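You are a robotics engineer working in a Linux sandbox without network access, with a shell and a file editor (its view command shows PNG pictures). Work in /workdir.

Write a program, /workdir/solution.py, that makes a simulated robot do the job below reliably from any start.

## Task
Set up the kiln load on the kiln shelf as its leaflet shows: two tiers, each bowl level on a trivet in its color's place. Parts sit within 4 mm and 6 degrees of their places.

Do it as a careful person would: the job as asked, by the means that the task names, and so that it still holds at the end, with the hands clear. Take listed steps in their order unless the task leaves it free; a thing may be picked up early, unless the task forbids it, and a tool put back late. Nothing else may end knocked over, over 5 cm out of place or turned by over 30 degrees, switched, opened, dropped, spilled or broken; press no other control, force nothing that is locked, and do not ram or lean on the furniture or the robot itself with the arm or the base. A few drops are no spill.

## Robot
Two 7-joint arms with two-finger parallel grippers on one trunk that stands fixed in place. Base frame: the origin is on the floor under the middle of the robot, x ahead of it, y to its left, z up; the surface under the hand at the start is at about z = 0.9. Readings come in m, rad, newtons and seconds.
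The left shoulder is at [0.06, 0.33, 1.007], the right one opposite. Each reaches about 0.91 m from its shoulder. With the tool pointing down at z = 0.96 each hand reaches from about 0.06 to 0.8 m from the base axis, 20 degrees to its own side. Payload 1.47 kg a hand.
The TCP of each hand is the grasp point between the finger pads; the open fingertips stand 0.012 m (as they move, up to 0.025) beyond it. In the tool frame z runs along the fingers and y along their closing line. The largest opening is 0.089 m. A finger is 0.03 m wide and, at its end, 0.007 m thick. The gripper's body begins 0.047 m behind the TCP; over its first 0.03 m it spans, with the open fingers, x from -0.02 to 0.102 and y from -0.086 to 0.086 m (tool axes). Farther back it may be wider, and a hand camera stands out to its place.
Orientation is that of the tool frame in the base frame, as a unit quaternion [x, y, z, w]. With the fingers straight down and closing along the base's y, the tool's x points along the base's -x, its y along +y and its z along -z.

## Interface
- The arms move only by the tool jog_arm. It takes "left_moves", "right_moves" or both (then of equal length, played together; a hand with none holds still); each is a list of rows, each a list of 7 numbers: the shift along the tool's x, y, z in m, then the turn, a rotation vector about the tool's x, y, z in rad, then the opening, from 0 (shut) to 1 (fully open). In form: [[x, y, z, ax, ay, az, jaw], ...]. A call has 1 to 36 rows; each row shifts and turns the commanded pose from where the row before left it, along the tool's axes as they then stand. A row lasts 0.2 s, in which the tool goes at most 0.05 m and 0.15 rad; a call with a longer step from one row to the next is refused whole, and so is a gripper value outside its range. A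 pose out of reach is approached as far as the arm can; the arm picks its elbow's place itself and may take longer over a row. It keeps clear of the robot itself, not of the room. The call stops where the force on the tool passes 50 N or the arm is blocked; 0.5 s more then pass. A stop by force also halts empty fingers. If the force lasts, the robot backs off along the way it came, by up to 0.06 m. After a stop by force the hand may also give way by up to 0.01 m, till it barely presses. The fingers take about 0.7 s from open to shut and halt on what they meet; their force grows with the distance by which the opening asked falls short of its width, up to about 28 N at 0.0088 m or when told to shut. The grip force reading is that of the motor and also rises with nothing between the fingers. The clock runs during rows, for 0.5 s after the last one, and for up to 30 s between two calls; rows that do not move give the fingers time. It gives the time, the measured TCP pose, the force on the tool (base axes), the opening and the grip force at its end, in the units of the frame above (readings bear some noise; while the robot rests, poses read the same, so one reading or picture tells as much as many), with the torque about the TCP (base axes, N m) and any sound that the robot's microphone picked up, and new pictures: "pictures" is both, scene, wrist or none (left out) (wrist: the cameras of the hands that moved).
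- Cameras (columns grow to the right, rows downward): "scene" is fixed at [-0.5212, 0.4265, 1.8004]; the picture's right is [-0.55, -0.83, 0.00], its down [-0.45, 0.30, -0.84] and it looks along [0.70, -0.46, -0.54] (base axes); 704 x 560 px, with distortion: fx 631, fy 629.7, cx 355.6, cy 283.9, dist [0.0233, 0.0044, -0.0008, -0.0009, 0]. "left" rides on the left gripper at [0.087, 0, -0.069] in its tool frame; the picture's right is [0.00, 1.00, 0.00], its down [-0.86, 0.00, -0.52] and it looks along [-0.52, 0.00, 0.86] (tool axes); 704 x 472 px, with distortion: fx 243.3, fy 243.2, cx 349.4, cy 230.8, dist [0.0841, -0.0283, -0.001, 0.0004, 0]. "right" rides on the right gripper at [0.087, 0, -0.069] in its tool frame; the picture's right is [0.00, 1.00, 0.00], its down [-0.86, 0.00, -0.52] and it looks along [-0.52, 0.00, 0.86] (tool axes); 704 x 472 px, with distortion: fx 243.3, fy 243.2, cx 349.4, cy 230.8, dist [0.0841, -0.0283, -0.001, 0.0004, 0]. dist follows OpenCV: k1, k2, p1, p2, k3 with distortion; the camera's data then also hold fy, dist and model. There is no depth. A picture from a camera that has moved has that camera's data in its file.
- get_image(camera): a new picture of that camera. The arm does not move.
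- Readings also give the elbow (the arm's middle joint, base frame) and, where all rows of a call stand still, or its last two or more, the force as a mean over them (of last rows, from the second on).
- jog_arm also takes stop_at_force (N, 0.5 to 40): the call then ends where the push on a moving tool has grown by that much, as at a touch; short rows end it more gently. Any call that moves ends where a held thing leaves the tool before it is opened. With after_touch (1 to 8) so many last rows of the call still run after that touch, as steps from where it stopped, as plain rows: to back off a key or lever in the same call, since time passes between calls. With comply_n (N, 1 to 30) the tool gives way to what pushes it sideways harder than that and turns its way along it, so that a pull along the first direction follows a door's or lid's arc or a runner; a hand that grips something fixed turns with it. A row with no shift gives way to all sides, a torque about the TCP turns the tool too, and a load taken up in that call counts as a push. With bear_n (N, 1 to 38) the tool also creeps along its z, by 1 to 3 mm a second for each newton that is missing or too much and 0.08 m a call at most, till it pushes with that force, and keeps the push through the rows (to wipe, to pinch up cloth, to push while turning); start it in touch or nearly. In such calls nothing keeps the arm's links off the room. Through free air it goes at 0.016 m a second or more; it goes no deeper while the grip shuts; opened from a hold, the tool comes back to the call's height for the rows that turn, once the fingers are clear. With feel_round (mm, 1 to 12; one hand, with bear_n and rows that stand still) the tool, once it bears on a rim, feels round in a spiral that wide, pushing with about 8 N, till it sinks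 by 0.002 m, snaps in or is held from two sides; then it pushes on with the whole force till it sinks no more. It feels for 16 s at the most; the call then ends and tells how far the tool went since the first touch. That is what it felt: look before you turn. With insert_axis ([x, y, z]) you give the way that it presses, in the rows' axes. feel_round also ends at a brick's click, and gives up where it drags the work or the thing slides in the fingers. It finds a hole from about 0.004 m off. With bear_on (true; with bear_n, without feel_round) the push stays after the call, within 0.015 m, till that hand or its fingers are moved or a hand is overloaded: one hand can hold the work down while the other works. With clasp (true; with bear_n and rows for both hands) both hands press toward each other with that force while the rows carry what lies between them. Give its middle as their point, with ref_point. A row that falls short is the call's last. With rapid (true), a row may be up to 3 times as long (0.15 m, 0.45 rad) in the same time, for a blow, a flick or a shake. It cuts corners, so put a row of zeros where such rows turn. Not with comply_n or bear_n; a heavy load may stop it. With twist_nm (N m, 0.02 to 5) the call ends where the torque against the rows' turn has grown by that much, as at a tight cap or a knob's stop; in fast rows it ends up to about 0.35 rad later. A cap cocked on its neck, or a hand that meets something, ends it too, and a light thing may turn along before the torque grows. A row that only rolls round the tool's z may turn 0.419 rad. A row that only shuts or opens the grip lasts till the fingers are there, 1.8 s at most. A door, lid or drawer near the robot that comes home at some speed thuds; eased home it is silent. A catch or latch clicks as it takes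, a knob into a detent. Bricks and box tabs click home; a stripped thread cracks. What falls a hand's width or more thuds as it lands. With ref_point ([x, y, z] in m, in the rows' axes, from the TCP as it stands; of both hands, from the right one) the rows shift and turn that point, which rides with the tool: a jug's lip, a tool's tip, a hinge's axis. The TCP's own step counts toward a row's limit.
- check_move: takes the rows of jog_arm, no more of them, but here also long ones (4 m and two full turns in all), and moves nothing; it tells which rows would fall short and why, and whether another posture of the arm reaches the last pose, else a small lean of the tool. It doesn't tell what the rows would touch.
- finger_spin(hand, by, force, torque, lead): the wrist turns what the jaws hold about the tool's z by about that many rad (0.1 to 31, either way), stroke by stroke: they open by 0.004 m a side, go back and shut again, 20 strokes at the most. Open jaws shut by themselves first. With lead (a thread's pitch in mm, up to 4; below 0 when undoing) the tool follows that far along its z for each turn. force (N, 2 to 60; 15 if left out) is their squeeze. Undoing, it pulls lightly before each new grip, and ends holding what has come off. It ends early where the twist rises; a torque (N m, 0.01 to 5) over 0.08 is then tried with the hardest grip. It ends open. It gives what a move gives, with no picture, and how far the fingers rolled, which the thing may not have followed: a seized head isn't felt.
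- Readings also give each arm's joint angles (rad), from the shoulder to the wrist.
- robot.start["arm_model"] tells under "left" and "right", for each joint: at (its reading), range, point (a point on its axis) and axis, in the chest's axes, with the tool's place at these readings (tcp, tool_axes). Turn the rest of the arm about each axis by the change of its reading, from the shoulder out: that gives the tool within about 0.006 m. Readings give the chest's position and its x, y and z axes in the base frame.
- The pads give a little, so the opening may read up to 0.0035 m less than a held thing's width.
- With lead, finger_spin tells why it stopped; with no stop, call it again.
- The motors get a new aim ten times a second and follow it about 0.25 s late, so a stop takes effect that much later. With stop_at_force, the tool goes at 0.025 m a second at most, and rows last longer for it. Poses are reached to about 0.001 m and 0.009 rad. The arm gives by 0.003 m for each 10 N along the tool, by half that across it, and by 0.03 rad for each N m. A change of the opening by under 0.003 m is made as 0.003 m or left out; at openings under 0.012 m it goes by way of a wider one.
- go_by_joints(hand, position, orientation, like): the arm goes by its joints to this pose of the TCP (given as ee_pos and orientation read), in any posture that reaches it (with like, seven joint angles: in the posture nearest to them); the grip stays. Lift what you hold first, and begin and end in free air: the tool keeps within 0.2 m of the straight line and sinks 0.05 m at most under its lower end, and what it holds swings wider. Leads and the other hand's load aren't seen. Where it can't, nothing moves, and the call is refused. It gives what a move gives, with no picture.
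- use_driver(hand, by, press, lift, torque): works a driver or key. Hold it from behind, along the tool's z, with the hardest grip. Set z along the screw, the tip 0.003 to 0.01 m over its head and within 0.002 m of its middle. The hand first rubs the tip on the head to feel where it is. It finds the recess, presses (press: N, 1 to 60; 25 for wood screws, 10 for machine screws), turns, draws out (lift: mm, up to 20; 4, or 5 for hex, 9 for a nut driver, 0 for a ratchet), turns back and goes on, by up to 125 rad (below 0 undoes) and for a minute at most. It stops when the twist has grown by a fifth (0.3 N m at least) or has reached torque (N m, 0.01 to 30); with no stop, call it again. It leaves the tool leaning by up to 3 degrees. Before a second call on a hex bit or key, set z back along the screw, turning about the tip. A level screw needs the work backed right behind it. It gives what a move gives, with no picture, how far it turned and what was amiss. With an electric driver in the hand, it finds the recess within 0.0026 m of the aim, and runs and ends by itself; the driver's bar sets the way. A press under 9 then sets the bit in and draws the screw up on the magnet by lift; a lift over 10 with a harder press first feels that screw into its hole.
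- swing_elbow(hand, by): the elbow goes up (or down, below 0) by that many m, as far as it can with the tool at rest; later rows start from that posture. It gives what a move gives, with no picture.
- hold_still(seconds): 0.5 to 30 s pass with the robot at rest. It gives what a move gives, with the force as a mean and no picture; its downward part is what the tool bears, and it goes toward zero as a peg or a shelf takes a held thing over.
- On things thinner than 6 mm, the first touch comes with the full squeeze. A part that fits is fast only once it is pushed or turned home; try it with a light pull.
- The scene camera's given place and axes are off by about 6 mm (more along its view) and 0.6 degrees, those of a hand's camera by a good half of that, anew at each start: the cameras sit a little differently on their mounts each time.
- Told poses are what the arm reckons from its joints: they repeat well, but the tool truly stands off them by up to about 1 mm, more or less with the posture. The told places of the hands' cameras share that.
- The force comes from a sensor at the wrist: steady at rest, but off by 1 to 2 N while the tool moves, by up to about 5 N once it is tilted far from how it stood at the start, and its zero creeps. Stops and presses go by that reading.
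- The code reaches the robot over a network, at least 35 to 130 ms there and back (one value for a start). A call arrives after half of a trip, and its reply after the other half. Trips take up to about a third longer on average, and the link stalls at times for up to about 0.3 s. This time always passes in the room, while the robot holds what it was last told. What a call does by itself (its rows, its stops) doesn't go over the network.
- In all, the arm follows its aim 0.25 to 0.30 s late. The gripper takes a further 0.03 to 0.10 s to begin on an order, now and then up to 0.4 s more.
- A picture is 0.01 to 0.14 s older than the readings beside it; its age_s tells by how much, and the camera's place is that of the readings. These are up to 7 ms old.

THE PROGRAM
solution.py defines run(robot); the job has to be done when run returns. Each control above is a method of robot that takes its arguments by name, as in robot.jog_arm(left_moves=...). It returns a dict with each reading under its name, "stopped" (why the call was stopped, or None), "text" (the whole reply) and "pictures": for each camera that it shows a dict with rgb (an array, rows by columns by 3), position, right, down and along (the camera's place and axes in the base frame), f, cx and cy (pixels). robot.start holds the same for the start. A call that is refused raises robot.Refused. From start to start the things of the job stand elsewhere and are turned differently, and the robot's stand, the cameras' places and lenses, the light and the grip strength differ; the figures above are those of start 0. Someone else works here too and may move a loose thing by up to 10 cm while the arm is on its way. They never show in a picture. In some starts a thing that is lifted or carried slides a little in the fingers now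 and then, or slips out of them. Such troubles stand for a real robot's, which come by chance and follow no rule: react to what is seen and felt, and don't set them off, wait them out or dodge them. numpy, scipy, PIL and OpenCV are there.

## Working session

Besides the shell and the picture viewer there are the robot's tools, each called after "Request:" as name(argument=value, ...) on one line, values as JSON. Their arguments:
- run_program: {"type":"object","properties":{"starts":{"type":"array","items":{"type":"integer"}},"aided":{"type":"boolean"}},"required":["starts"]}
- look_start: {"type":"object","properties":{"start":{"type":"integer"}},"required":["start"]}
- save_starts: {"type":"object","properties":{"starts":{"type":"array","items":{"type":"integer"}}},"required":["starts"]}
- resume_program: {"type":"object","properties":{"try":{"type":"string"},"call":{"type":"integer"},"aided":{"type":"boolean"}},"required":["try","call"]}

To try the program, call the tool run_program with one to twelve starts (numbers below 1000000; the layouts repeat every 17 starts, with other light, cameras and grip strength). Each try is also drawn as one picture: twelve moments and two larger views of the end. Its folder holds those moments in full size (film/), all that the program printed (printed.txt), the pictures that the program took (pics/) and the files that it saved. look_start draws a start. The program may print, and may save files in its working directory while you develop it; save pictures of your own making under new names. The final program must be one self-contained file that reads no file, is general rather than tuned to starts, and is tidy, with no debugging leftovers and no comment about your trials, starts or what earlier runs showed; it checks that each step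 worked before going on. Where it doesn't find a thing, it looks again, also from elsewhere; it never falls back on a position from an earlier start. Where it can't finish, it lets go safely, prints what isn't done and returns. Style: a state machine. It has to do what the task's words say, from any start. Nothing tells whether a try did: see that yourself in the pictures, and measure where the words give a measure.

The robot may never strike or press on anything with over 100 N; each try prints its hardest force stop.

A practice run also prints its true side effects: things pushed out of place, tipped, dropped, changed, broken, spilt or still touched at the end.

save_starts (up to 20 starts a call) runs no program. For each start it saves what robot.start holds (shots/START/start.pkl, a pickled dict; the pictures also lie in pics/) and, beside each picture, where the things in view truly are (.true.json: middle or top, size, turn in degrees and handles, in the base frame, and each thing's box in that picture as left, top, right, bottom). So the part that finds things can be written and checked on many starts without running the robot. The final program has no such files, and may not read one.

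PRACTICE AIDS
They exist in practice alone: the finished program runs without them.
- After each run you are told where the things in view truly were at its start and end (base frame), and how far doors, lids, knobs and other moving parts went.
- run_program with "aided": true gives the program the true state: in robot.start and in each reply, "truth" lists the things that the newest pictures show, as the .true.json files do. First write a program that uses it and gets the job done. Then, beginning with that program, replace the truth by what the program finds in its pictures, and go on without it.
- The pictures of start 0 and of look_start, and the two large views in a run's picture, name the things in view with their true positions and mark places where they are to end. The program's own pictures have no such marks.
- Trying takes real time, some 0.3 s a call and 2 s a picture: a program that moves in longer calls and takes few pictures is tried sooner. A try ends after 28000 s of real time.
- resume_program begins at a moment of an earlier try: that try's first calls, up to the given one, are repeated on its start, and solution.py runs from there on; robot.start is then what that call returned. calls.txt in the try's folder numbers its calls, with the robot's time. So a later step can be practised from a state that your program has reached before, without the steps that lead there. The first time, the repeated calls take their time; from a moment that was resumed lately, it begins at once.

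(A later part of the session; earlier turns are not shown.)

```bash
cd /workdir && cat src/c_see.py
```

```text
# ------------------------------------------------------------------------------------------------
# Pictures
# ------------------------------------------------------------------------------------------------

class Camera:
    """What is learnt about a hand camera: how it truly sits, and the tint that it gives to grey."""

    def __init__(self):
        self.mount, self.grey = np.zeros(6), np.zeros(2)


class View:
    """A picture from a hand camera."""

    def __init__(self, picture, camera, tool, opening):
        left, _, right = np.linalg.svd(np.array([picture[key] for key in ("right", "down", "along")]).T)
        self.told = frame(picture["position"], left @ right)
        self.camera, self.tool, self.opening = camera, tool, opening
        self.focal = np.array([picture["f"], picture.get("fy", picture["f"])])
        self.centre = np.array([picture["cx"], picture["cy"]])
        self.dist = picture.get("dist", np.zeros(5))
        self.rgb = np.ascontiguousarray(picture["rgb"], np.uint8)
        self.update()

    def update(self):
        """Take over the mount's correction and mark what the hand hides."""
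        self.pose = self.told @ nudged(np.eye(4), self.camera.mount)
        self.eye = self.pose[:3, 3]
        self.free = np.zeros(self.rgb.shape[:2], np.uint8)
        self.free[3:int(0.84 * len(self.free)), 3:-3] = 1
        for corners in finger_blocks(self.opening):
            self.hide(apply(self.tool, corners))

    def hide(self, points):
        """Leave out the part of the picture that a convex thing with these points covers."""
        ahead = points[(points - self.eye) @ self.pose[:3, 2] > 0.01]
        if len(ahead) > 2:
            hull = cv2.convexHull(self.project(ahead).round().astype(np.int32))
            cv2.fillConvexPoly(self.free, hull, 0)
            cv2.polylines(self.free, [hull], True, 0, 5)

    def project(self, points):
        local = (points - self.eye) @ self.pose[:3, :3]
        depth = np.maximum(local[..., 2], 1e-3)
        x, y = local[..., 0] / depth, local[..., 1] / depth
        k1, k2, p1, p2 = self.dist[:4]
        square_radius = np.minimum(x * x + y * y, 3.2)
        gain = 1 + square_radius * (k1 + k2 * square_radius)
        return self.centre + self.focal * np.stack(
            [x * gain + 2 * p1 * x * y + p2 * (square_radius + 2 * x * x),
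             y * gain + 2 * p2 * x * y + p1 * (square_radius + 2 * y * y)], -1)

    def sample(self, image, pixels, how=cv2.INTER_LINEAR):
        flat = np.clip(pixels, -9, 9999).astype(np.float32).reshape(pixels.shape[0], -1, 2)
        return cv2.remap(image, flat, None, how).reshape(pixels.shape[:-1] + image.shape[2:])

    def sees(self, pixels):
        return self.sample(self.free, pixels, cv2.INTER_NEAREST) > 0

    def covers(self, points, reach=0.42):
        """Which points are in the picture, near and seen from well above."""
        rays = self.eye - points
        distance = np.linalg.norm(rays, axis=-1)
        return self.sees(self.project(points)) & (distance < reach) & (rays[..., 2] > 0.45 * distance)

    @lru_cache(maxsize=16)
    def blurred(self, width):
        return cv2.GaussianBlur(np.float32(self.rgb), (0, 0), width)

    @cached_property
    def features(self):
        """Maps of the picture, from 0 to 255: how much of an edge, and how much darker than its surroundings."""
        image = self.blurred(0.8)
        grey = image.mean(2) + 10
        slopes = [cv2.Sobel(image, -1, *order) / 8 for order in ((1, 0), (0, 1))]
        slope = np.sqrt(sum((part ** 2).mean(2) for part in slopes))
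        around = cv2.morphologyEx(grey, cv2.MORPH_CLOSE, np.ones((27, 27), np.uint8))
        maps = {"edge": 15 * slope / grey, "dark": 3 * (1 - grey / around)}
        return {name: cv2.convertScaleAbs(np.tanh(values), alpha=255) for name, values in maps.items()}

    def locate(self, points, tangents):
        """The pixels of edge points, and the picture's directions along them and to their left."""
        pixels = self.project(points)
        along = unit(self.project(points + 1e-4 * tangents) - pixels)
        return pixels, along, along[..., ::-1] * (1, -1)


def contrast_of(change, wanted):
    """How well changes of colour agree with the wanted ones."""
    return np.where(wanted.any(-1), (change * wanted).sum(-1), np.sqrt((change ** 2).mean(-1)))


def outline_in(view, kind, pose):
    """A thing's outline as a view shows it. A trivet's wings look dark only while they stand on edge."""
    edges = OUTLINES[kind](apply(inverse(pose), view.eye))
    lit = kind == "trivet" and np.sin(tilt(pose)) > 0.5
    return edge(edges[:, :3], edges[:, 3:6], ANY) if lit else edges


def on_rim(edges):
    """Which of a bowl's edge points lie on its copper rim."""
    return edges[:, 2] == BOWL_HEIGHT


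def rate(kind, poses, views, blur=0.8):
    """For each of some similar poses, how well the pictures show the outline there: up to 1."""
    poses = np.asarray(poses)
    total, count = np.zeros(len(poses)), np.zeros(len(poses))
    for view in views:
        edges = outline_in(view, kind, poses[len(poses) // 2])
        if len(edges) == 0:
            continue
        turned = poses[:, :3, :3].transpose(0, 2, 1)
        pixels, _, left = view.locate(edges[:, :3] @ turned + poses[:, None, :3, 3], edges[:, 3:6] @ turned)
        image, aside = view.blurred(blur), 1.3 * blur
        ahead, behind = (view.sample(image, pixels + side * aside * left) for side in (1, -1))
        strength = contrast_of(ahead - behind, edges[:, 6:])
        if kind == "bowl":
            aside += BOWL_RIM / 2 * view.focal[0] / np.linalg.norm(poses[0, :3, 3] - view.eye)
            ridge = sum(weight * view.sample(image, pixels + side * aside * left)
                        for side, weight in ((-1, -1), (0, 2), (1, -1)))
            strength = np.where(on_rim(edges), strength + np.maximum(ridge @ COPPER, 0), 1.7 * strength)
        seen = view.sees(pixels)
        total += (np.tanh(7 * strength / ((ahead + behind).mean(-1) / 2 + 10)) * seen).sum(1)
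        count += seen.sum(1)
    return total / (count + 10)


def search(kind, pose, views, steps, axes=np.eye(3), blur=1.5):
    """The best pose on a grid round a guess. steps maps an index of nudged's step to its values."""
    grid = np.zeros((int(np.prod([len(values) for values in steps.values()])), 6))
    grid[:, list(steps)] = list(product(*steps.values()))
    poses = np.tile(pose, (len(grid), 1, 1))
    poses[:, :3, 3] += grid[:, :3] @ axes.T
    poses[:, :3, :3] = spin(grid[:, 3:] @ axes.T) @ pose[:3, :3]
    batches = np.array_split(poses, 1 + len(poses) // 1000)
    return poses[np.argmax(np.concatenate([rate(kind, batch, views, blur) for batch in batches]))]


def band_strength(profiles, widths, half):
    """How well a band of its own colour between two others explains each stretch of the profiles."""
    window = span(half, 0.5)
    stretches = sliding_window_view(profiles, len(window), axis=1)
    stretches = stretches - stretches.mean(-1, keepdims=True)
    first, second = (ndtr((window + side * widths[:, None] / 2) / 0.9) for side in (1, -1))
    shapes = unit(np.stack([first + second - 1, first - second - (first - second).mean(1, keepdims=True)]))
    explained = (np.einsum("nocw,snw->nocs", stretches, shapes) ** 2).sum((2, 3))
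    return (explained / (stretches ** 2 + 1).sum((2, 3))) ** 4


def measure_edges(view, kind, pose, reach):
    """Seek the outline's points in the picture, within reach pixels to either side.

    Gives the points found, how far in pixels each lies off, and how that changes as the point moves.
    """
    edges = outline_in(view, kind, pose)
    if len(edges) == 0:
        return np.zeros((0, 3)), np.zeros(0), np.zeros((0, 3))
    points = apply(pose, edges[:, :3])
    pixels, along, left = view.locate(points, edges[:, 3:6] @ pose[:3, :3].T)
    slopes = np.stack([((view.project(points + 1e-4 * axis) - pixels) * left).sum(1) / 1e-4
                       for axis in np.eye(3)], 1)
    offsets = span(reach + 1, 0.5)

    def profiles(extra):
        across = pixels[:, None] + span(offsets[-1] + extra, 0.5)[:, None] * left[:, None]
        return sum(view.sample(view.blurred(0.6), across + slide * along[:, None], cv2.INTER_CUBIC)
                   for slide in (-0.6, 0.6)) / 2

    profile = profiles(0.5)
    change = (profile[:, 2:] - profile[:, :-2]) / (profile.mean((1, 2), keepdims=True) + 10)
    strength = contrast_of(change, edges[:, None, 6:])
    if kind == "bowl":
        widths = np.minimum(BOWL_RIM * np.linalg.norm(slopes, axis=1), 12)
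        half = round(widths.mean() + 5) / 2
        strength = np.where(on_rim(edges)[:, None], band_strength(profiles(half), widths, half), strength)
    best = 1 + np.argmax((strength * np.exp(-0.5 * (offsets / (reach + 1)) ** 2))[:, 1:-1], 1)
    before, peak, after = (strength[np.arange(len(best)), best + shift] for shift in (-1, 0, 1))
    fraction = np.clip(0.5 * (before - after) / np.minimum(before - 2 * peak + after, -1e-9), -1, 1)
    off = offsets[best] + 0.5 * fraction
    found = (peak > 0.02) & view.sees(pixels) & view.sees(pixels + off[:, None] * left)
    return points[found], off[found], slopes[found]


def motion_rows(points, slopes, origin, axes):
    """How edge offsets change with a shift and a turn about the origin, in the given axes."""
    return np.hstack([slopes @ axes, np.cross(points - origin, slopes) @ axes])


def solve(rows, offsets, state, spread, reach):
    """A robust least-squares step for a state whose entries should stay within their spread."""
    prior = np.diag(1 / np.square(spread))
    rest = offsets
    for scale in np.geomspace(reach, reach / 3, 5):
        weights = 1 / (1 + (rest / scale) ** 2)
        step = np.linalg.solve(rows.T @ (rows * weights[:, None]) + prior,
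                               rows.T @ (weights * offsets) - prior @ state)
        rest = offsets - rows @ step
    return step


def fit(kind, pose, views, spread, axes=np.eye(3), reaches=(3, 2, 1.5, 1)):
    """Fit an outline to the pictures. spread tells how far each entry of nudged's step may go."""
    state = np.zeros(6)
    for reach in reaches:
        now = nudged(pose, state, axes)
        points, offsets, slopes = map(np.concatenate, zip(*(measure_edges(view, kind, now, reach)
                                                            for view in views)))
        state += solve(motion_rows(points, slopes, now[:3, 3], axes), offsets, state, spread, reach)
    return nudged(pose, state, axes)


def calibrate(shelf, views, cameras):
    """Fit the shelf's pose and the corrections of the cameras' mounts together."""
    spread = np.r_[ON_SUPPORT, np.tile([MM, MM, 2 * MM, 0.002, 0.002, 0.002], len(cameras))]
    state = np.r_[np.zeros(6), np.concatenate([camera.mount for camera in cameras])]
    for reach in (12, 9, 6, 4, 3, 2, 1.5):
        now = nudged(shelf, state[:6])
        rows, offsets = [], []
        for view in views:
            points, off, slopes = measure_edges(view, "shelf", now, reach)
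            mount = -motion_rows(points, slopes, view.eye, view.pose[:3, :3])
            rows.append(np.hstack([motion_rows(points, slopes, now[:3, 3], np.eye(3))]
                                  + [mount * (view.camera is camera) for camera in cameras]))
            offsets.append(off)
        state += solve(np.vstack(rows), np.concatenate(offsets), state, spread, reach)
        for camera, values in zip(cameras, state[6:].reshape(-1, 6)):
            camera.mount = values.copy()
        for view in views:
            view.update()
    return nudged(shelf, state[:6])


# ------------------------------------------------------------------------------------------------
# Finding things
# ------------------------------------------------------------------------------------------------

def band(values, low, high):
    return (values >= low) & (values <= high)


def ring_pattern(distance, width):
    return np.abs(distance) < width, band(np.abs(distance), 2.5 * width, 4.5 * width)


def shelf_pattern(x, y):
    pockets = np.hypot(np.abs(x) - 33 * MM, np.abs(y) - 33 * MM) - 27 * MM
    sides = np.maximum(np.abs(x), np.abs(y)) - SHELF_HALF
    return ring_pattern(np.minimum(np.abs(pockets), np.abs(sides)), 3 * MM)


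def deck_pattern(x, y):
    return ring_pattern(np.min([np.hypot(x - a, y - b) for a, b in DECK_RINGS], 0) - DECK_RING, 2.2 * MM)


def trivet_pattern(x, y):
    radius = np.hypot(x, y)
    aside = radius * np.abs(np.sin(wrap(np.arctan2(y, x), THIRD)))
    return (aside < 1.6 * MM) & (radius < 24 * MM), (aside > 9 * MM) & (radius < 30 * MM)


def post_pattern(x, y):
    radius = np.hypot(x, y)
    return radius < 5 * MM, band(radius, 7 * MM, 11 * MM)


@dataclass(frozen=True)
class Pattern:
    """How a kind of thing looks from above: where a feature at some height is high, and where low."""
    feature: str
    height: float
    regions: object
    size: float
    cell: float
    yaws: tuple = (0.0,)


PATTERNS = {
    "shelf": Pattern("edge", SHELF_HEIGHT, shelf_pattern, 0.14, 3 * MM, tuple(np.arange(30) * TURN / 120)),
    "deck": Pattern("edge", DECK_PLATE + MM, deck_pattern, 0.09, 2 * MM, tuple(np.arange(30) * TURN / 90)),
    "trivet": Pattern("dark", 4 * MM, trivet_pattern, 0.03, 1.5 * MM, tuple(np.arange(12) * TURN / 36)),
    "post": Pattern("dark", POST_HEIGHT, post_pattern, 0.012, 1.5 * MM),
    "bowl": Pattern("edge", BOWL_HEIGHT, lambda x, y: ring_pattern(np.hypot(x, y) - 21.3 * MM, 1.6 * MM),
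                    0.03, 1.5 * MM),
    "jar": Pattern("edge", JAR_HEIGHT, lambda x, y: ring_pattern(np.hypot(x, y) - JAR_RADIUS, 3 * MM),
                   0.066, 3 * MM)}


def bar_pattern(x, y):
    return ring_pattern(np.maximum(np.abs(x) - POST_HEIGHT / 2, np.abs(y) - 12 * MM), 2 * MM)


def blot_pattern(x, y):
    return np.hypot(x, y) < 15 * MM, band(np.hypot(x, y), 25 * MM, 34 * MM)


FALLEN_PATTERNS = {
    "trivet": [Pattern("dark", 10 * MM, blot_pattern, 0.035, 2 * MM), replace(PATTERNS["trivet"], height=16 * MM)],
    "post": [Pattern("edge", POST_RADIUS, bar_pattern, 0.045, 2 * MM, tuple(np.arange(18) * TURN / 36))],
    "bowl": [Pattern("edge", 6 * MM, lambda x, y: ring_pattern(np.hypot(x, y) - 21 * MM, 2.5 * MM), 0.035, 2 * MM)]}


def mosaic(views, feature, points):
    """The mean of a feature over the views that cover the points, and how many do."""
    total, count = np.zeros(points.shape[:-1], np.float32), np.zeros(points.shape[:-1], np.float32)
    for view, first in product(views, range(0, len(points), 64)):
        strip = slice(first, first + 64)
        if view.covers(points[strip][::8, ::8]).any():
            covered = view.covers(points[strip])
            total[strip] += covered * view.sample(view.features[feature], view.project(points[strip]))
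            count[strip] += covered
    return total / 255 / (count + 0.5), count


def candidates(pattern, views, area, floor, most):
    """The most likely poses of a thing that rests at the height floor in (x0, x1, y0, y1)."""
    xs, ys = (np.arange(low - pattern.size, high + pattern.size, pattern.cell)
              for low, high in (area[:2], area[2:]))
    points = np.stack(np.broadcast_arrays(xs[:, None], ys, floor + pattern.height), -1)
    image, _ = mosaic(views, pattern.feature, points)
    x, y = np.meshgrid(*[span(pattern.size, pattern.cell)] * 2, indexing="ij")
    responses = []
    for yaw in pattern.yaws:
        high, low = pattern.regions(x * np.cos(yaw) + y * np.sin(yaw), y * np.cos(yaw) - x * np.sin(yaw))
        responses.append(cv2.filter2D(image, -1, np.float32(high / high.sum() - low / low.sum())))
    response = np.max(responses, 0) * band(xs, *area[:2])[:, None] * band(ys, *area[2:])
    peaks = np.argwhere((response == maximum_filter(response, int(0.02 / pattern.cell))) & (response > 0.02))
    peaks = sorted(map(tuple, peaks), key=lambda peak: -response[peak])[:most]
    return [level(xs[i], ys[j], floor, pattern.yaws[np.argmax([each[i, j] for each in responses])])
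            for i, j in peaks]


def views_of(kind, pose, views, most=6):
    """The nearest views that show a thing."""
    point = apply(pose, [[0, 0, PATTERNS[kind].height]])
    showing = [view for view in views if view.covers(point)[0]]
    return sorted(showing, key=lambda view: np.linalg.norm(view.eye - point))[:most]


ON_SUPPORT = np.array([0.01, 0.01, 0.1 * MM, 1e-6, 1e-6, 0.2])
IN_HAND = np.array([MM, MM, 2 * MM, 0.03, 0.03, 0.02])
FREE = np.array([0.01, 0.01, 0.01, 0.3, 0.3, 0.3])
LEANING = 0.05
# The ratings from which a thing counts as seen: in pictures from afar, and from close round it.
LEAST_RATING = {"shelf": 0.55, "deck": 0.15, "trivet": 0.7, "bowl": 0.67, "post": 0.52, "jar": 0.48}
CLOSE_RATING = {"shelf": 0.5, "deck": 0.2, "trivet": 0.66, "bowl": 0.66, "post": 0.64}


def best_views(kind, pose, views, most=3):
    """The views that show a thing best; in the others something may stand in the way."""
    return sorted(views, key=lambda view: -rate(kind, [pose], [view])[0])[:most]


def refine(kind, pose, views):
    """The rating and pose of a thing that stands level near a guess."""
    if kind == "deck":
        steps = {0: span(3 * MM, 1.5 * MM), 1: span(3 * MM, 1.5 * MM), 5: span(0.04, 0.013)}
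        turns = [search(kind, pose @ level(yaw=index * THIRD), views[:2], steps, blur=0.8) for index in range(3)]
        pose = turns[np.argmax(rate(kind, turns, views))]
    elif kind == "shelf":
        pose = fit(kind, pose, views, ON_SUPPORT, reaches=(8, 5, 3))
        turns = [pose @ level(yaw=index * TURN / 4) for index in range(4)]
        pose = turns[np.argmax(rate(kind, turns, views, blur=1.5))]
    pose = fit(kind, pose, views, ON_SUPPORT)
    return rate(kind, [pose], best_views(kind, pose, views))[0], pose


def find(kind, views, area, floor, most, least):
    """The poses of the things of a kind in an area that get the least rating, the best first."""
    found = []
    for guess in candidates(PATTERNS[kind], views, area, floor, most):
        showing = views_of(kind, guess, views)
        if showing:
            found.append(refine(kind, guess, showing))
    return [pose for rating, pose in sorted(found, key=lambda each: -each[0]) if rating > least]


def sight(kind, guess, views):
    """The rating and pose of a thing that has at most slid some millimetres from a guess."""
    reach = 3 * MM if kind == "deck" else 6 * MM
    steps = {0: span(reach, MM), 1: span(reach, MM)}
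    if kind == "trivet":
        steps[5] = span(0.1, 0.05)
    pose = search(kind, guess, views, steps)
    pose = search(kind, pose, views, dict.fromkeys((0, 1), span(1.5 * MM, 0.5 * MM)), blur=0.8)
    pose = fit(kind, pose, views, ON_SUPPORT, reaches=(1.5, 1) if kind == "bowl" else (3, 2, 1.5, 1))
    return rate(kind, [pose], views)[0], pose


def sight_held(kind, guess, view):
    """The pose of a held part, which may have slid down between the fingers."""
    slides = np.arange(0, 0.02, 0.5 * MM)
    poses = [raised(guess, -slide) for slide in slides]
    pose = poses[np.argmax(rate(kind, poses, [view]) - 10 * slides)]
    return fit(kind, pose, [view], IN_HAND, reaches=(5, 3, 2, 1.5, 1)) if kind == "deck" else pose


def measure(kind, guess, views):
    """Like sight, but from several sides, so that it also shows where a thing is tilted or raised."""
    _, slid = sight(kind, guess, views)
    views = best_views(kind, slid, views)
    freed = fit(kind, slid, views, FREE)
    ratings = [rate(kind, [pose], views)[0] for pose in (slid, freed)]
    differs = (tilt(inverse(slid) @ freed) > LEANING * (1.8 if kind == "bowl" else 1)
               or abs((middle(kind, freed) - middle(kind, slid))[2]) > 3 * MM)
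    print('     free', kind, np.round(ratings, 2), fmt(inverse(slid) @ freed), file=LOG)  # DEV
    return (ratings[1], freed) if differs and ratings[1] > ratings[0] + 0.02 else (ratings[0], slid)


def best_fit(kind, starts, shifts, views, spread):
    """The rating and pose of the best fit that begins at one of the starts, moved by one of the shifts."""
    guesses = []
    for start in starts:
        poses = np.tile(start, (len(shifts), 1, 1))
        poses[:, :3, 3] += shifts
        ratings = rate(kind, poses, views, blur=2.5)
        guesses.append((ratings.max(), poses[ratings.argmax()]))
    poses = [fit(kind, pose, views, spread, reaches=(6, 5, 4, 3, 2, 1.5, 1))
             for _, pose in sorted(guesses, key=lambda guess: -guess[0])[:6]]
    return max(((rate(kind, [pose], best_views(kind, pose, views))[0], pose) for pose in poses),
               key=lambda each: each[0])


def find_resting(kind, point, floor, views):
    """The rating and pose of a part that has come to rest on a floor, any way up, near a point."""
    starts = [resting(kind, attitude(yaw, lean), *point[:2], floor) for lean in RESTS[kind] for yaw in ALL_ROUND]
    return best_fit(kind, starts, np.array(list(product(*[span(12 * MM, 3 * MM)] * 2, [0]))), views, ON_SUPPORT)


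def find_leaning(kind, point, views):
    """The rating and pose of a part that leans on something, with its middle near a point."""
    leans = np.linspace(0, np.pi, 11)[:6 if kind == "post" else None]
    twirls = np.arange(6) * THIRD / 6 if kind == "trivet" else [0]
    rotations = [attitude(yaw, lean, twirl) for lean, twirl in product(leans, twirls)
                 for yaw in np.linspace(0, TURN, max(1, round(20 * np.sin(lean))), endpoint=False)]
    starts = [frame(point - share * HEIGHTS[kind] * rotation[:, 2], rotation) for rotation in rotations
              for share in ((0.5, 0.25) if kind == "post" else (0.5,))]
    shifts = np.array(list(product(span(9 * MM, 4.5 * MM), repeat=3)))
    best = best_fit(kind, starts, shifts, views, FREE)
    for _ in range(4):
        starts = [nudged(best[1], side * turn) for turn in 0.25 * np.eye(6)[3:] for side in (1, -1)]
        best = max(best, best_fit(kind, starts, shifts / 2, views, FREE), key=lambda each: each[0])
    return best


def bare_spots(views, area):
    """Points of the counter round which the pictures show nothing."""
    xs, ys = np.arange(*area[:2], 3 * MM), np.arange(*area[2:], 3 * MM)
    points = np.stack(np.broadcast_arrays(xs[:, None], ys, TABLE), -1)
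    image, count = mosaic(views, "edge", points)
    busy = maximum_filter((image > 0.3) | (count < 2), 23, mode="constant", cval=True)
    return list(points[::6, ::6][~busy[::6, ::6]])


def find_leaflet(views):
    guess = level(0.72, 0.05, TABLE + 5 * MM)
    pose = search("leaflet", guess, views, {0: span(0.18, 6 * MM), 1: span(0.33, 12 * MM)}, blur=3)
    pose = fit("leaflet", pose, views, ON_SUPPORT, reaches=(8, 5, 3, 2))
    return pose if rate("leaflet", [pose], views)[0] > 0.4 else None


def tints(view, points):
    """Red and blue against green, as logarithms, at those of the points that the view shows."""
    pixels = view.project(points)
    colours = np.log(view.sample(view.blurred(0.8), pixels)[view.sees(pixels)] + 5)
    return colours[:, [0, 2]] - colours[:, [1]]


def colour_of(kind, pose, views):
    """The name of a bowl's or a post's colour, or None where it is none of the leaflet's."""
    across = span(9 * MM, 3 * MM)
    if kind == "post":
        points = list(product([0], [0], POST_HEIGHT / 2 + 2 * across))
    elif tilt(pose) < 2:
        points = list(product(across, across, [0.7 * BOWL_HEIGHT]))
    else:
        points = circle(18 * MM, 0.7 * BOWL_HEIGHT, 24, ANY)[:, :3]
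    inside = apply(pose, points)
    seen = np.vstack([tints(view, inside) - view.camera.grey for view in best_views(kind, pose, views)])
    if len(seen) == 0:
        return None
    misses = {name: np.linalg.norm(np.median(seen, 0) - tint) for name, tint in TINTS.items()}
    name = min(misses, key=misses.get)
    return name if misses[name] < 0.17 else None
```

```bash
cd /workdir && cat src/b_shapes.py src/e_arm.py src/f_plan.py
```

```text
# ------------------------------------------------------------------------------------------------
# The things: sizes and outlines. The origin of each lies in the middle of its underside.
# ------------------------------------------------------------------------------------------------

TABLE = 0.900
SHELF_HALF, SHELF_HEIGHT, POCKET_DEPTH, SOCKET_DEPTH = 90 * MM, 14 * MM, 3 * MM, 5 * MM
DECK_HALF, DECK_PLATE, DECK_RING, KNOB_RADIUS, KNOB_TOP = 86 * MM, 10.7 * MM, 27.5 * MM, 7 * MM, 40 * MM
DECK_RINGS = [48 * MM * np.array([np.cos(k * THIRD), np.sin(k * THIRD)]) for k in range(3)]
DECK_DOTS = (np.arange(24) - 11.5) * 6.83 * MM
PIN_LENGTH = 9 * MM
WING = np.array([[1, 0], [25, 0], [25, 20], [23.5, 20], [15, 8], [1, 8]]) * MM
WING_THICKNESS, TRIVET_HEIGHT, TRIVET_SEAT = 1.4 * MM, 20 * MM, 8 * MM
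BOWL_RADIUS, BOWL_FOOT, BOWL_HEIGHT, BOWL_RIM = 22 * MM, 13 * MM, 20 * MM, 2 * MM
POST_RADIUS, POST_BORE, POST_HEIGHT = 11 * MM, 6 * MM, 55 * MM
JAR_RADIUS, JAR_HEIGHT = 50 * MM, 125 * MM
LEAFLET_WIDTH, LEAFLET_LENGTH, LEAFLET_SLOPE = 0.425, 0.302, np.radians(60)

# Red and blue against green, as logarithms.
TINTS = {"green": (-0.27, -0.34), "blue": (-0.26, 0.36), "red": (0.64, -0.11), "yellow": (0.11, -0.64),
         "orange": (0.40, -0.52), "purple": (0.26, 0.31), "white": (0.0, -0.03)}

# What grows toward the left of an edge, as weights of red, green and blue; ANY is any change.
LIGHT = np.ones(3) / 3
DARK = -LIGHT
TAN = np.array([0.7, 0.7, -0.4])
ANY = np.zeros(3)
COPPER = np.array([0.8, -0.1, -0.5])


def edge(points, tangents, contrast):
    """Rows of point, tangent and contrast."""
    return np.hstack([points, np.broadcast_to(tangents, points.shape),
                      np.broadcast_to(contrast, points.shape)])


def line(start, end, step, contrast):
    start, end = np.asarray(start, float), np.asarray(end, float)
    count = max(1, int(np.linalg.norm(end - start) / step))
    shares = (np.arange(count)[:, None] + 0.5) / count
    return edge(start + shares * (end - start), unit(end - start), contrast)


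def polygon(corners, step, contrast):
    return np.vstack([line(a, b, step, contrast) for a, b in zip(corners, np.roll(corners, -1, 0))])


def square(half, z, step, contrast):
    return polygon([(-half, -half, z), (half, -half, z), (half, half, z), (-half, half, z)], step, contrast)


def circle(radius, z, count, contrast):
    angles = np.arange(count) * TURN / count
    cos, sin = np.cos(angles), np.sin(angles)
    return edge(np.c_[radius * cos, radius * sin, np.full(count, z)], np.c_[-sin, cos, 0 * sin], contrast)


def facing(ring, eye, radius):
    """Which points of a ring round the z axis lie on the side of a cylinder that the eye sees."""
    return ring[:, :2] @ eye[:2] > radius ** 2


def flanks(radius, low, high, eye, step):
    """The two lines that bound a cylinder round the z axis, as the eye sees it."""
    distance = np.hypot(*eye[:2])
    if distance < 1.5 * radius:
        return np.zeros((0, 9))
    angles = np.arctan2(eye[1], eye[0]) + np.array([-1, 1]) * np.arccos(radius / distance)
    feet = radius * np.c_[np.cos(angles), np.sin(angles)]
    return np.vstack([line((*foot, low), (*foot, high), step, ANY) for foot in feet])


@lru_cache
def shelf_edges():
    mark = np.array([[-72, -10.6, 14], [-72, 10.6, 14], [-84.5, 0, 14]]) * MM
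    return np.vstack([square(SHELF_HALF, SHELF_HEIGHT, 5 * MM, TAN), polygon(mark, 1.5 * MM, DARK)])


@lru_cache
def deck_edges():
    dot = circle(1.25 * MM, DECK_PLATE, 4, DARK)
    dots = [dot[index % 4] + np.r_[x, y, np.zeros(7)]
            for index, (x, y) in enumerate(product(DECK_DOTS, DECK_DOTS[:-1]))
            if np.hypot(x, y) > 15 * MM]
    return np.vstack([dots, square(DECK_HALF, DECK_PLATE, 5 * MM, ANY)])


def trivet_edges(eye):
    faces = []
    for index in range(3):
        wing = level(yaw=index * THIRD)
        side = np.sign(wing[:3, 1] @ eye)
        if abs(wing[:3, 1] @ eye) < 0.12 * np.linalg.norm(eye):
            continue
        corners = apply(wing, np.c_[WING[:, 0], np.full(len(WING), side * WING_THICKNESS / 2), WING[:, 1]])
        faces += [line(a, b, 2 * MM, side * LIGHT) for a, b in zip(corners, corners[1:])]
    return np.vstack(faces) if faces else np.zeros((0, 9))


@lru_cache
def bowl_wall():
    """Points on the outside of a bowl, and the normals there."""
    phase, angle = (grid.ravel() for grid in np.meshgrid(np.linspace(0, np.pi / 2, 15), np.arange(48) * TURN / 48))
    bulge = BOWL_RADIUS - BOWL_FOOT
    radius, outward = BOWL_FOOT + bulge * np.sin(phase), np.c_[np.cos(angle), np.sin(angle)]
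    rise = BOWL_HEIGHT / (np.pi / 2)
    return np.c_[radius[:, None] * outward, rise * phase], unit(np.c_[rise * outward, -bulge * np.cos(phase)])


def bowl_edges(eye):
    rim = circle(BOWL_RADIUS - 0.7 * MM, BOWL_HEIGHT, 48, ANY)
    if eye[2] > 0.5 * np.linalg.norm(eye):
        return rim
    points, normals = bowl_wall()
    rays = unit(eye - points)
    grazing = np.abs((rays * normals).sum(1)) < 0.035
    contour = edge(points[grazing], unit(np.cross(normals, rays)[grazing]), ANY)
    if eye[2] < BOWL_HEIGHT:
        rim = circle(BOWL_RADIUS, BOWL_HEIGHT - 0.3 * MM, 32, ANY)
        rim = rim[facing(rim, eye, BOWL_RADIUS)]
    return np.vstack([rim, contour] + [circle(BOWL_FOOT, 0, 28, ANY)] * int(eye[2] < 0))


def post_edges(eye):
    edges = [flanks(POST_RADIUS, 3 * MM, POST_HEIGHT - 3 * MM, eye, 5 * MM)]
    for z, side in ((0, -1), (POST_HEIGHT, 1)):
        ring = circle(POST_RADIUS, z, 24, ANY)
        if side * (eye[2] - z) > 0.4 * np.linalg.norm(eye):
            edges += [ring, circle(POST_BORE, z, 24, side * DARK)]
        else:
            edges.append(ring[facing(ring, eye, POST_RADIUS)])
    return np.vstack(edges)


def jar_edges(eye):
    lid = circle(JAR_RADIUS, JAR_HEIGHT, 60, ANY)
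    return np.vstack([lid[~facing(lid, eye, JAR_RADIUS)], flanks(JAR_RADIUS, 0.02, 0.09, eye, 8 * MM)])


def leaflet_edges(eye):
    half = LEAFLET_WIDTH / 2
    back, top = LEAFLET_LENGTH * np.cos(LEAFLET_SLOPE), LEAFLET_LENGTH * np.sin(LEAFLET_SLOPE)
    return polygon([(0, half, 0), (0, -half, 0), (back, -half, top), (back, half, top)], 10 * MM, LIGHT)


OUTLINES = {"shelf": lambda eye: shelf_edges(), "deck": lambda eye: deck_edges(), "trivet": trivet_edges,
            "bowl": bowl_edges, "post": post_edges, "jar": jar_edges, "leaflet": leaflet_edges}
HEIGHTS = {"shelf": SHELF_HEIGHT, "deck": DECK_PLATE, "trivet": TRIVET_HEIGHT, "bowl": BOWL_HEIGHT,
           "post": POST_HEIGHT, "jar": JAR_HEIGHT, "leaflet": LEAFLET_LENGTH * np.sin(LEAFLET_SLOPE)}
# How far a part leans when it is at rest on a flat floor.
RESTS = {"trivet": (0, -np.pi / 2, np.pi), "bowl": (0, np.pi), "post": (0, np.pi / 2)}


def cylinder(radius, low, high):
    return np.vstack([circle(radius, z, 16, ANY)[:, :3] for z in np.linspace(low, high, 6)])


@lru_cache
def body(kind):
    """Points that span a thing."""
    if kind == "trivet":
        wing = polygon(np.c_[WING[:, 0], 0 * WING[:, 0], WING[:, 1]], 1.4 * MM, ANY)[:, :3]
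        return np.vstack([apply(level(yaw=index * THIRD), wing) for index in range(3)])
    if kind == "bowl":
        return bowl_wall()[0][::2]
    if kind == "post":
        return cylinder(POST_RADIUS, 0, POST_HEIGHT)
    if kind == "jar":
        return cylinder(JAR_RADIUS, 0, JAR_HEIGHT)
    return np.array(list(product(*[np.linspace(-DECK_HALF, DECK_HALF, 11)] * 2, (0, HEIGHTS[kind]))))


def middle(kind, pose):
    return apply(pose, HEIGHTS[kind] / 2 * UP)


def lowest(kind, pose):
    return apply(pose, body(kind))[:, 2].min()


def resting(kind, rotation, x, y, floor):
    """The pose of a part that is turned like this and rests on a floor, with its middle over x and y."""
    pose = frame(rotation=rotation)
    return frame(np.r_[(x, y) - middle(kind, pose)[:2], floor - lowest(kind, pose)], rotation)


# ------------------------------------------------------------------------------------------------
# The hand's shape, in the tool frame
# ------------------------------------------------------------------------------------------------

FULL_OPENING = 0.089


def fingertip(opening):
    """How far the fingertips stand beyond the TCP."""
    return np.sqrt(0.055 ** 2 - (opening / 2 - 0.0089) ** 2) - 0.0295


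def block(low, high):
    """The eight corners of a block, from its near and far face, each (x0, x1, y0, y1, z)."""
    return np.array([(x, y, face[4]) for face in (low, high) for x in face[:2] for y in face[2:4]])


def finger_blocks(opening):
    inner, tip = opening / 2 / MM, fingertip(opening) / MM
    finger = [block((-15.5, 15.5, inner, inner + 7, tip), (-15.5, 15.5, inner, inner + 7, tip - 17)),
              block((-15.5, 15.5, inner, inner + 12, tip - 17), (-15.5, 15.5, inner, inner + 14, tip - 38)),
              block((-18, 18, inner, inner + 17, tip - 38), (-20, 20, inner, inner + 48, tip - 62)),
              block((-20, 20, inner, inner + 48, tip - 62), (-20, 20, 10, min(86, inner + 50), -60))]
    return [corners * (MM, side * MM, MM) for corners in finger for side in (1, -1)]


PALM_BLOCKS = [MM * corners for corners in (
    block((-20, 20, -52, 52, -47), (-38, 38, -52, 52, -77)),
    block((-38, 38, -52, 52, -77), (-38, 38, -52, 52, -150)),
    block((-61, -38, -25, 25, -80), (-61, -38, -25, 25, -118)),
    block((-45, 45, -45, 45, -150), (-45, 45, -45, 45, -290)),
    block((75, 105, -17, 17, -60), (75, 105, -17, 17, -100)),
    block((38, 105, -17, 17, -100), (38, 45, -17, 17, -125)))]


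def skin(corners, step):
    """Points on the faces of a block."""
    cube = corners.reshape(2, 2, 2, 3)
    sizes = [np.linalg.norm(np.diff(cube, axis=axis), axis=-1).max() for axis in range(3)]
    shares = np.array(list(product(*(np.linspace(0, 1, int(size / step) + 2) for size in sizes))))
    shares = shares[np.isin(shares, (0, 1)).any(1)]
    weights = np.stack([1 - shares, shares], -1)
    return np.einsum("ni,nj,nk,ijkd->nd", weights[:, 0], weights[:, 1], weights[:, 2], cube)


@lru_cache
def hand_points(opening):
    return np.vstack([skin(corners, 11 * MM) for corners in finger_blocks(opening)]
                     + [skin(corners, 20 * MM) for corners in PALM_BLOCKS])


# ------------------------------------------------------------------------------------------------
# The arms
# ------------------------------------------------------------------------------------------------

class Stopped(Exception):
    """A move did not come to its end."""


def pointing(yaw=0.0, pitch=0.0):
    """The tool's axes, fingers down: the camera looks toward yaw, and pitch leans the tips that way."""
    return Rotation.from_euler("ZY", [yaw, -pitch]).as_matrix() @ np.diag([-1.0, 1.0, -1.0])


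def tool_yaw(pose):
    return np.arctan2(-pose[0, 1], pose[1, 1])


def row_between(first, second):
    step = inverse(first) @ second
    return np.r_[step[:3, 3], Rotation.from_matrix(step[:3, :3]).as_rotvec()]


def blend(first, second, share):
    step = share * row_between(first, second)
    return first @ frame(step[:3], spin(step[3:]))


class Arm:
    WRIST_REACH, WRIST_BEHIND, WRIST_ASIDE, ELBOW_ASIDE = 0.643, 0.247, 0.076, 0.08

    def __init__(self, robot, side):
        self.robot, self.side = robot, side
        self.sign = 1 if side == "left" else -1
        self.shoulder = np.array([0.06, 0.33 * self.sign, 1.007])
        self.camera = Camera()
        self.read(robot.start)
        self.aim, self.asked, self.parked = self.pose, FULL_OPENING, False

    def read(self, reply):
        rotation = Rotation.from_quat(reply[f"{self.side}_orientation"]).as_matrix()
        self.pose = frame(reply[f"{self.side}_ee_pos"], rotation)
        self.opening = reply[f"{self.side}_opening"]
        self.joints = np.array(reply[f"{self.side}_joint angles"])
        self.elbow = np.array(reply[f"{self.side}_elbow"])
        self.reply = reply  # DEV
        print('%.1f' % reply['t'], self.side, *np.round(self.pose[:3, 3], 3), '|', *reply[self.side + '_elbow'], '|', *self.joints, '| %.2f %.2f' % (tool_yaw(self.pose), np.pi - tilt(self.pose)), '%.3f' % (unit(np.cross(UP, self.wrist(self.pose))) @ (self.elbow - self.shoulder)), file=ELB)  # DEV

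    def azimuth(self, pose):
        return np.arctan2(pose[1, 3] - self.shoulder[1], pose[0, 3] - self.shoulder[0])

    def twist(self, pose):
        """The last joint's turn from the middle of its range; it cannot pass half a turn."""
        return wrap(tool_yaw(pose) - self.azimuth(pose) - np.pi)

    def wrist(self, pose):
        """The way from the shoulder to the wrist."""
        along = pose[:3, 2]
        out = pose[:3, 3] - self.WRIST_BEHIND * along - self.shoulder
        return out - self.WRIST_ASIDE * unit(out - (out @ along) * along)

    def slack(self, pose):
        """How much farther the arm could stretch."""
        return self.WRIST_REACH - np.linalg.norm(self.wrist(pose))

    def sweep(self, start, end):
        """Closely spaced poses from start to end, turning the way round that the last joint allows."""
        turn = self.twist(end) - self.twist(start) + wrap(self.azimuth(end) - self.azimuth(start))
        leans = [frame(rotation=level(yaw=-tool_yaw(pose))[:3, :3] @ pose[:3, :3]) for pose in (start, end)]
        shift = end[:3, 3] - start[:3, 3]
        count = 1 + int(max(np.linalg.norm(shift) / 0.03, np.hypot(turn, np.linalg.norm(row_between(*leans))) / 0.135))
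        return [level(*(start[:3, 3] + share * shift), tool_yaw(start) + share * turn) @ blend(*leans, share)
                for share in np.arange(1, count + 1) / count]

    def row(self, step):
        return [*map(float, step), float(self.asked / FULL_OPENING)]

    def rows_to(self, poses, pace):
        """Rows that lead through the poses, with a pause where the way bends sharply."""
        rows, last, way = [], self.aim, np.zeros(3)
        for pose in poses:
            step, shift = row_between(last, pose), pose[:3, 3] - last[:3, 3]
            if min(np.linalg.norm(way), np.linalg.norm(shift)) > 2 * MM and unit(way) @ unit(shift) < 0.6:
                rows += [self.row(np.zeros(6))] * 2
            count = 1 + int(max(np.linalg.norm(step[:3]) / pace, np.linalg.norm(step[3:]) / 0.14))
            between = [blend(last, pose, index / count) for index in range(count + 1)]
            rows += [self.row(row_between(*pair)) for pair in zip(between, between[1:])]
            last, way = pose, shift
        return rows

    def can_follow(self, poses):
        """Ask the robot whether it reaches all the poses from its present posture."""
        picked = [self.aim] + [poses[int(index)] for index in np.linspace(0, len(poses) - 1, min(36, len(poses)))]
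        try:
            reply = self.robot.check_move(**{f"{self.side}_moves": [self.row(row_between(*pair))
                                                                    for pair in zip(picked, picked[1:])]})
        except self.robot.Refused as refusal:
            print("   refused", refusal, file=LOG)  # DEV
            return False
        if "fall short" in reply["text"]: print("   check:", reply["text"][:250].replace("\n", " "), file=LOG)  # DEV
        return "fall short" not in reply["text"]

    def jog(self, rows, aim, **options):
        """Play rows; tells why they were stopped, if they were."""
        self.parked = False
        for first in range(0, len(rows), 36):
            reply = self.robot.jog_arm(**{f"{self.side}_moves": rows[first:first + 36]}, pictures="none", **options)
            self.read(reply)
            if reply["stopped"] or "out of reach" in reply["text"]:
                self.aim = self.pose
                return reply["stopped"] or "out of reach"
        self.aim = aim
        return None

    def move(self, poses, opening=None, pace=0.045):
        self.asked = self.asked if opening is None else opening
        why = self.jog(self.rows_to(poses, pace) + [self.row(np.zeros(6))], poses[-1])
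        if why:
            raise Stopped(why)

    def fly(self, poses, opening, pace=0.045):
        """A long move through free air. On these the elbow creeps aside and down, so it is raised again."""
        self.move(poses, opening, pace)
        if abs(unit(np.cross(UP, self.wrist(self.pose))) @ (self.elbow - self.shoulder)) > self.ELBOW_ASIDE:
            self.read(self.robot.swing_elbow(hand=self.side, by=0.3))

    def feel(self, pose, force, pace):
        """Go toward a pose; tells whether a touch ended the move."""
        return self.jog(self.rows_to([pose], pace), pose, stop_at_force=force) is not None

    def true_to(self, pose):
        """The aim that makes up for the arm's present lag behind its aim."""
        return frame(pose[:3, 3] + self.aim[:3, 3] - self.pose[:3, 3],
                     self.aim[:3, :3] @ self.pose[:3, :3].T @ pose[:3, :3])

    def grip(self, opening):
        self.asked = opening
        self.jog([self.row(np.zeros(6))] * 2, self.aim)

    def look(self):
        reply = self.robot.get_image(camera=self.side)
        if f"{self.side}_ee_pos" in reply:
            self.read(reply)
        self.reply = {**self.reply, 'truth': reply.get('truth')}  # DEV
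        return View(reply["pictures"][self.side], self.camera, self.pose, self.opening)

    def unwind(self, pose):
        """Go by the joints to a pose in free air, with the elbow straight up."""
        like = [-self.sign * self.azimuth(pose), -0.5, 0, 1.8, 0, 1.3, self.sign * self.twist(pose)]
        self.read(self.robot.go_by_joints(hand=self.side, position=pose[:3, 3].tolist(), like=list(map(float, like)),
                                          orientation=Rotation.from_matrix(pose[:3, :3]).as_quat().tolist()))
        self.aim = self.pose


# ------------------------------------------------------------------------------------------------
# Grasps and routes
# ------------------------------------------------------------------------------------------------

HOVER = 0.035
LOW_CLUTTER = 0.03
NEARLY_UPRIGHT = 0.35
# The leans at which a fallen part may be set down, the best first. A bowl on its rim rolls upright.
RIGHTING = {"trivet": (0, -np.pi / 2, np.pi), "bowl": (0, 1.66, np.pi), "post": (0, np.pi / 2), "deck": (0,)}


@dataclass(frozen=True)
class Jaws:
    """The fingers' opening on the way in and on the way out, and its bounds while they hold a part."""
    approach: float
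    release: float
    least: float
    most: float

    @cached_property
    def points(self):
        return np.vstack([hand_points(self.approach), *finger_blocks(self.most)])


JAWS = {"trivet": Jaws(0.018, 0.014, 0.0006, 0.004), "bowl": Jaws(0.058, 0.054, 0.039, 0.046),
        "post": Jaws(0.040, 0.034, 0.018, 0.024), "deck": Jaws(0.034, 0.028, 0.0105, 0.016)}
END_TO_END = Jaws(0.073, 0.067, 0.051, 0.057)


@dataclass(frozen=True, eq=False)
class Grip:
    """A way to hold a part; pose is the tool's in the part's frame."""
    cost: float
    pose: np.ndarray
    jaws: Jaws


def hold(on_part, on_tool, rotation):
    """The tool's pose in a part's frame that brings two points together, given in millimetres."""
    return frame(MM * np.array(on_part), rotation) @ frame(-MM * np.array(on_tool))


def upright_grips(kind):
    """The ways to hold a part that stands and stays upright."""
    jaws = JAWS[kind]
    for pitch in (0, -0.15, 0.15, -0.3, 0.3, -0.45, 0.45):
        dip, ahead = 15.5 * abs(np.sin(pitch)), pointing(0, pitch)
        if kind == "trivet":
            if pitch > -0.4:
                yield Grip(0, hold((20, 0, 4 + dip), (0, 0, 24.5), ahead), jaws)
            yield Grip(4, hold((20, 0, 4 + dip), (0, 0, 24.5), pointing(np.pi, pitch)), jaws)
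        elif kind == "bowl":
            yield Grip(0, hold((0, 0, 20), (np.interp(pitch, (-0.3, 0), (0, 5.5)), 0, 15), ahead), jaws)
        elif kind == "post":
            yield Grip(0, hold((0, 0, 45), (0, 0, 14.5), ahead), jaws)
        elif abs(pitch) < 0.4:
            for yaw in ALL_ROUND:
                yield Grip(0, hold((0, 0, 30 + dip / 2), (0, 0, 13), pointing(yaw, pitch)), jaws)


# Points of the pads, down to their corners: a cost, and millimetres beside the middle and behind the tip.
PAD_POINTS = ((1, 0, 10), (1.3, 0, 6), (2, 0, 2), (1.5, 9, 6), (1.5, -9, 6), (2, 9, 3), (2, -9, 3),
              (2.5, 14, 1), (2.5, -14, 1))


def turning_grips(kind):
    """Ways to hold a part from any side."""
    pinch, tip = {"trivet": ((19.5, 0, 10), 24.5), "bowl": ((0, 0, 17), 24), "post": ((0, 0, 42), 25.5)}[kind]
    other_wings = body("trivet")[len(body("trivet")) // 3:]
    for cost, aside, inset in PAD_POINTS:
        for yaw, pitch in product((0, np.pi), np.arange(36) * TURN / 36):
            pose = hold(pinch, (aside, 0, tip - inset), pointing(yaw, pitch))
            x, y, z = apply(inverse(pose), other_wings).T / MM
            if kind != "trivet" or not np.any((np.abs(x) < 16.5) & (np.abs(y) < 22) & (z < tip + 1)):
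                yield Grip(cost, pose, JAWS[kind])
    if kind == "post":
        crosswise = np.array([[0, 0, 1], [1, 0, 0], [0, 1, 0]])
        for aside, inset in product((0, 9, -9, 20, -20), (6, 1, -4)):
            if np.hypot(max(abs(aside) - 15.5, 0), min(inset, 0)) < 5:
                cost = 2 + abs(aside) / 10 + (6 - inset) / 5
                yield Grip(cost, hold((0, 0, 27.5), (aside, 0, 22.3 - inset), crosswise), END_TO_END)


def like_poses(kind, pose, seat=None):
    """The poses that are as good as this one. On a trivet, its seat, a bowl is held between the wings."""
    if kind == "bowl" and seat is not None:
        return [pose @ level(yaw=heading(inverse(pose) @ seat) + yaw) for yaw in THREE_WAYS]
    poses = [pose]
    if kind in ("bowl", "post") and np.sin(tilt(pose)) > LEANING:
        poses = [frame(pose[:3, 3], attitude(np.arctan2(pose[1, 2], pose[0, 2]), tilt(pose)))]
    if kind == "post" and tilt(pose) > 1:
        poses.append(poses[0] @ frame(POST_HEIGHT * UP, attitude(0, np.pi)))
    yaws = {"deck": [0], "trivet": THREE_WAYS}.get(kind, ALL_ROUND)
    return [each @ level(yaw=yaw) for each in poses for yaw in yaws]


def shortfall(value, least, ample):
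    """A cost that is nought from ample on, one at least, and endless under that."""
    return np.inf if value < least else max(0.0, (ample - value) / (ample - least)) ** 2


def can_lean(tool, points, floor):
    """Whether the hand leans no more than it may, and stays off the floor."""
    return (tilt(tool) > np.pi - 1.1 and abs(tool[2, 1]) < 0.5
            and (points @ tool[2, :3]).min() + tool[2, 3] > floor + 1.2 * MM)


def pose_cost(arm, tool, points, obstacles, floor=TABLE):
    """How awkward a pose of the tool is: by its lean, the arm's reach and what is near the hand."""
    if not can_lean(tool, points, floor):
        return np.inf
    lean, roll = np.pi - tilt(tool), tool[2, 1]
    cost = (5 * lean ** 2 + 20 * roll ** 2 + shortfall(np.pi - abs(arm.twist(tool)), 0.3, 0.8)
            + 2 * shortfall(min(arm.slack(tool), arm.slack(raised(tool, HOVER))), 0.006, 0.04))
    if cost == np.inf:
        return cost
    return cost + 5 * shortfall(obstacles.clearance(apply(tool, points)), 3 * MM, 11 * MM)


def upper_hull(heights):
    """The lowest profile over the heights that has no dip."""
    hull = []
    for index, height in enumerate(heights):
        while len(hull) > 1 and ((heights[hull[-1]] - heights[hull[-2]]) * (index - hull[-2])
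                                 <= (height - heights[hull[-2]]) * (hull[-1] - hull[-2])):
            hull.pop()
        hull.append(index)
    return np.interp(np.arange(len(heights)), hull, heights[hull])


def route(arm, start, end, points, obstacles, least_height):
    """Poses from start to end, low but clear of everything, or None. points are in the tool frame."""
    def drawn_in(pose, distance):
        return frame(distance * unit(np.r_[arm.shoulder[:2] - pose[:2, 3], 0])) @ pose

    def height(pose, margin, floor):
        placed = apply(pose, points)
        return pose[2, 3] + max(obstacles.lift(placed, margin), TABLE + floor + margin - placed[:, 2].min())

    for margin, floor in ((0.016, least_height), (0.016, LOW_CLUTTER), (0.008, LOW_CLUTTER)):
        options = []
        for first, second in ((0, 0), (0.08, 0), (0, 0.08), (0.08, 0.08), (0.16, 0), (0, 0.16), (0.16, 0.16)):
            corners = [start] + [drawn_in(start, first)] * (first > 0) + [drawn_in(end, second)] * (second > 0) + [end]
            poses = [start] + [pose for pair in zip(corners, corners[1:]) for pose in arm.sweep(*pair)]
            if min(pose[0, 3] for pose in poses) < min(0.24, start[0, 3], end[0, 3]) - MM:
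                continue
            heights = upper_hull(np.array([height(pose, margin, floor) for pose in poses]))
            poses = [raised(pose, z - pose[2, 3]) for pose, z in zip(poses, heights)]
            if all(arm.slack(pose) > min(0.003, arm.slack(start) - MM) for pose in poses):
                options.append((heights.max() + (first + second) / 3, poses + [end]))
                if heights.max() < max(heights[0], heights[-1]) + 0.02:
                    break
        if options:
            return min(options, key=lambda option: option[0])[1]
    return None


@dataclass(eq=False)
class Transfer:
    """A way to bring a part to a goal; place is None where the goal is a spot on the counter."""
    cost: float
    arm: Arm
    part: Thing
    grip: np.ndarray
    jaws: Jaws
    source: np.ndarray
    goal: np.ndarray
    place: Place
    setbacks: int = 0


def seat_of(things, kind, pose):
    """The pose of the trivet that a bowl sits on, else None."""
    return next((thing.pose for thing in things if kind == "bowl" and tilt(pose) < NEARLY_UPRIGHT
                 and thing.kind == "trivet" and np.linalg.norm(thing.middle - pose[:3, 3]) < 10 * MM), None)


def surroundings(things, part, pose):
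    """What the hand has to keep clear of while it holds a part at a pose, and the floor there."""
    floor, seat = lowest(part.kind, pose), seat_of(things, part.kind, pose)
    others = [thing for thing in things if thing is not part and thing.pose is not seat]
    return Obstacles(others, above=floor + 6 * MM), floor


def suiting(grips, kind, *poses):
    """The grips with which the hand can hold a part that rests at each of the poses."""
    floors = [lowest(kind, pose) for pose in poses]
    return [grip for grip in grips
            if all(can_lean(pose @ grip.pose, grip.jaws.points, floor) for pose, floor in zip(poses, floors))]


def halfway_goals(arms, things, part, goals, next_lean):
    """The goals from which a second grasp can turn a part on to the next lean, with the cost of that."""
    first, second = goals[0][1][0], resting(part.kind, attitude(0, next_lean), 0, 0, TABLE)
    grips = sorted(suiting(turning_grips(part.kind), part.kind, first, second), key=lambda grip: grip.cost)[:8]
    for cost, poses in goals:
        near = surroundings(things, part, poses[0])
        for pose in poses[::2]:
            onward = min(pose_cost(arm, pose @ grip.pose, grip.jaws.points, *near)
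                         for arm, grip in product(arms, grips))
            if onward < np.inf:
                yield cost + onward, [pose]


def transfers(arms, things, part, goals, place):
    """The ways to bring a part with one grasp to one of the goals.

    These are pairs of cost and poses, the cheapest first. The poses all lean alike.
    """
    kind, seat, sample = part.kind, seat_of(things, part.kind, part.pose), goals[0][1][0]
    grips = list(upright_grips(kind)) if max(tilt(sample), tilt(part.pose)) < NEARLY_UPRIGHT else []
    if place is None and seat is None and kind in RESTS:
        grips += suiting(turning_grips(kind), kind, sample)
    starts = [(0, like_poses(kind, part.pose, seat), surroundings(things, part, part.pose))]
    ends = [(cost, poses, surroundings(things, part, poses[0])) for cost, poses in goals]

    def rated(arm, grip, choices):
        costs = ((extra + pose_cost(arm, pose @ grip.pose, grip.jaws.points, *near), pose)
                 for extra, poses, near in choices for pose in poses)
        return list(islice((each for each in costs if each[0] < np.inf), 24))

    for arm, grip in product(arms, grips):
        sources = rated(arm, grip, starts)
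        targets = [(cost, pose, arm.twist(pose @ grip.pose)) for cost, pose in rated(arm, grip, ends * bool(sources))]
        for first, source in sources if targets else []:
            pick, twist = source @ grip.pose, arm.twist(source @ grip.pose)
            misses = sum(np.linalg.norm(row_between(miss, pick) * (20, 20, 20, 1, 1, 1)) < 0.4 for miss in part.misses)
            second, target = min(((cost + 0.1 * abs(turned - twist), pose) for cost, pose, turned in targets),
                                 key=lambda each: each[0])
            effort = 0.05 * abs(twist - arm.twist(arm.aim)) + 0.3 * arm.parked
            yield Transfer(grip.cost + first + second + effort + 6 * misses, arm, part, grip.pose, grip.jaws,
                           source, target, place)
```

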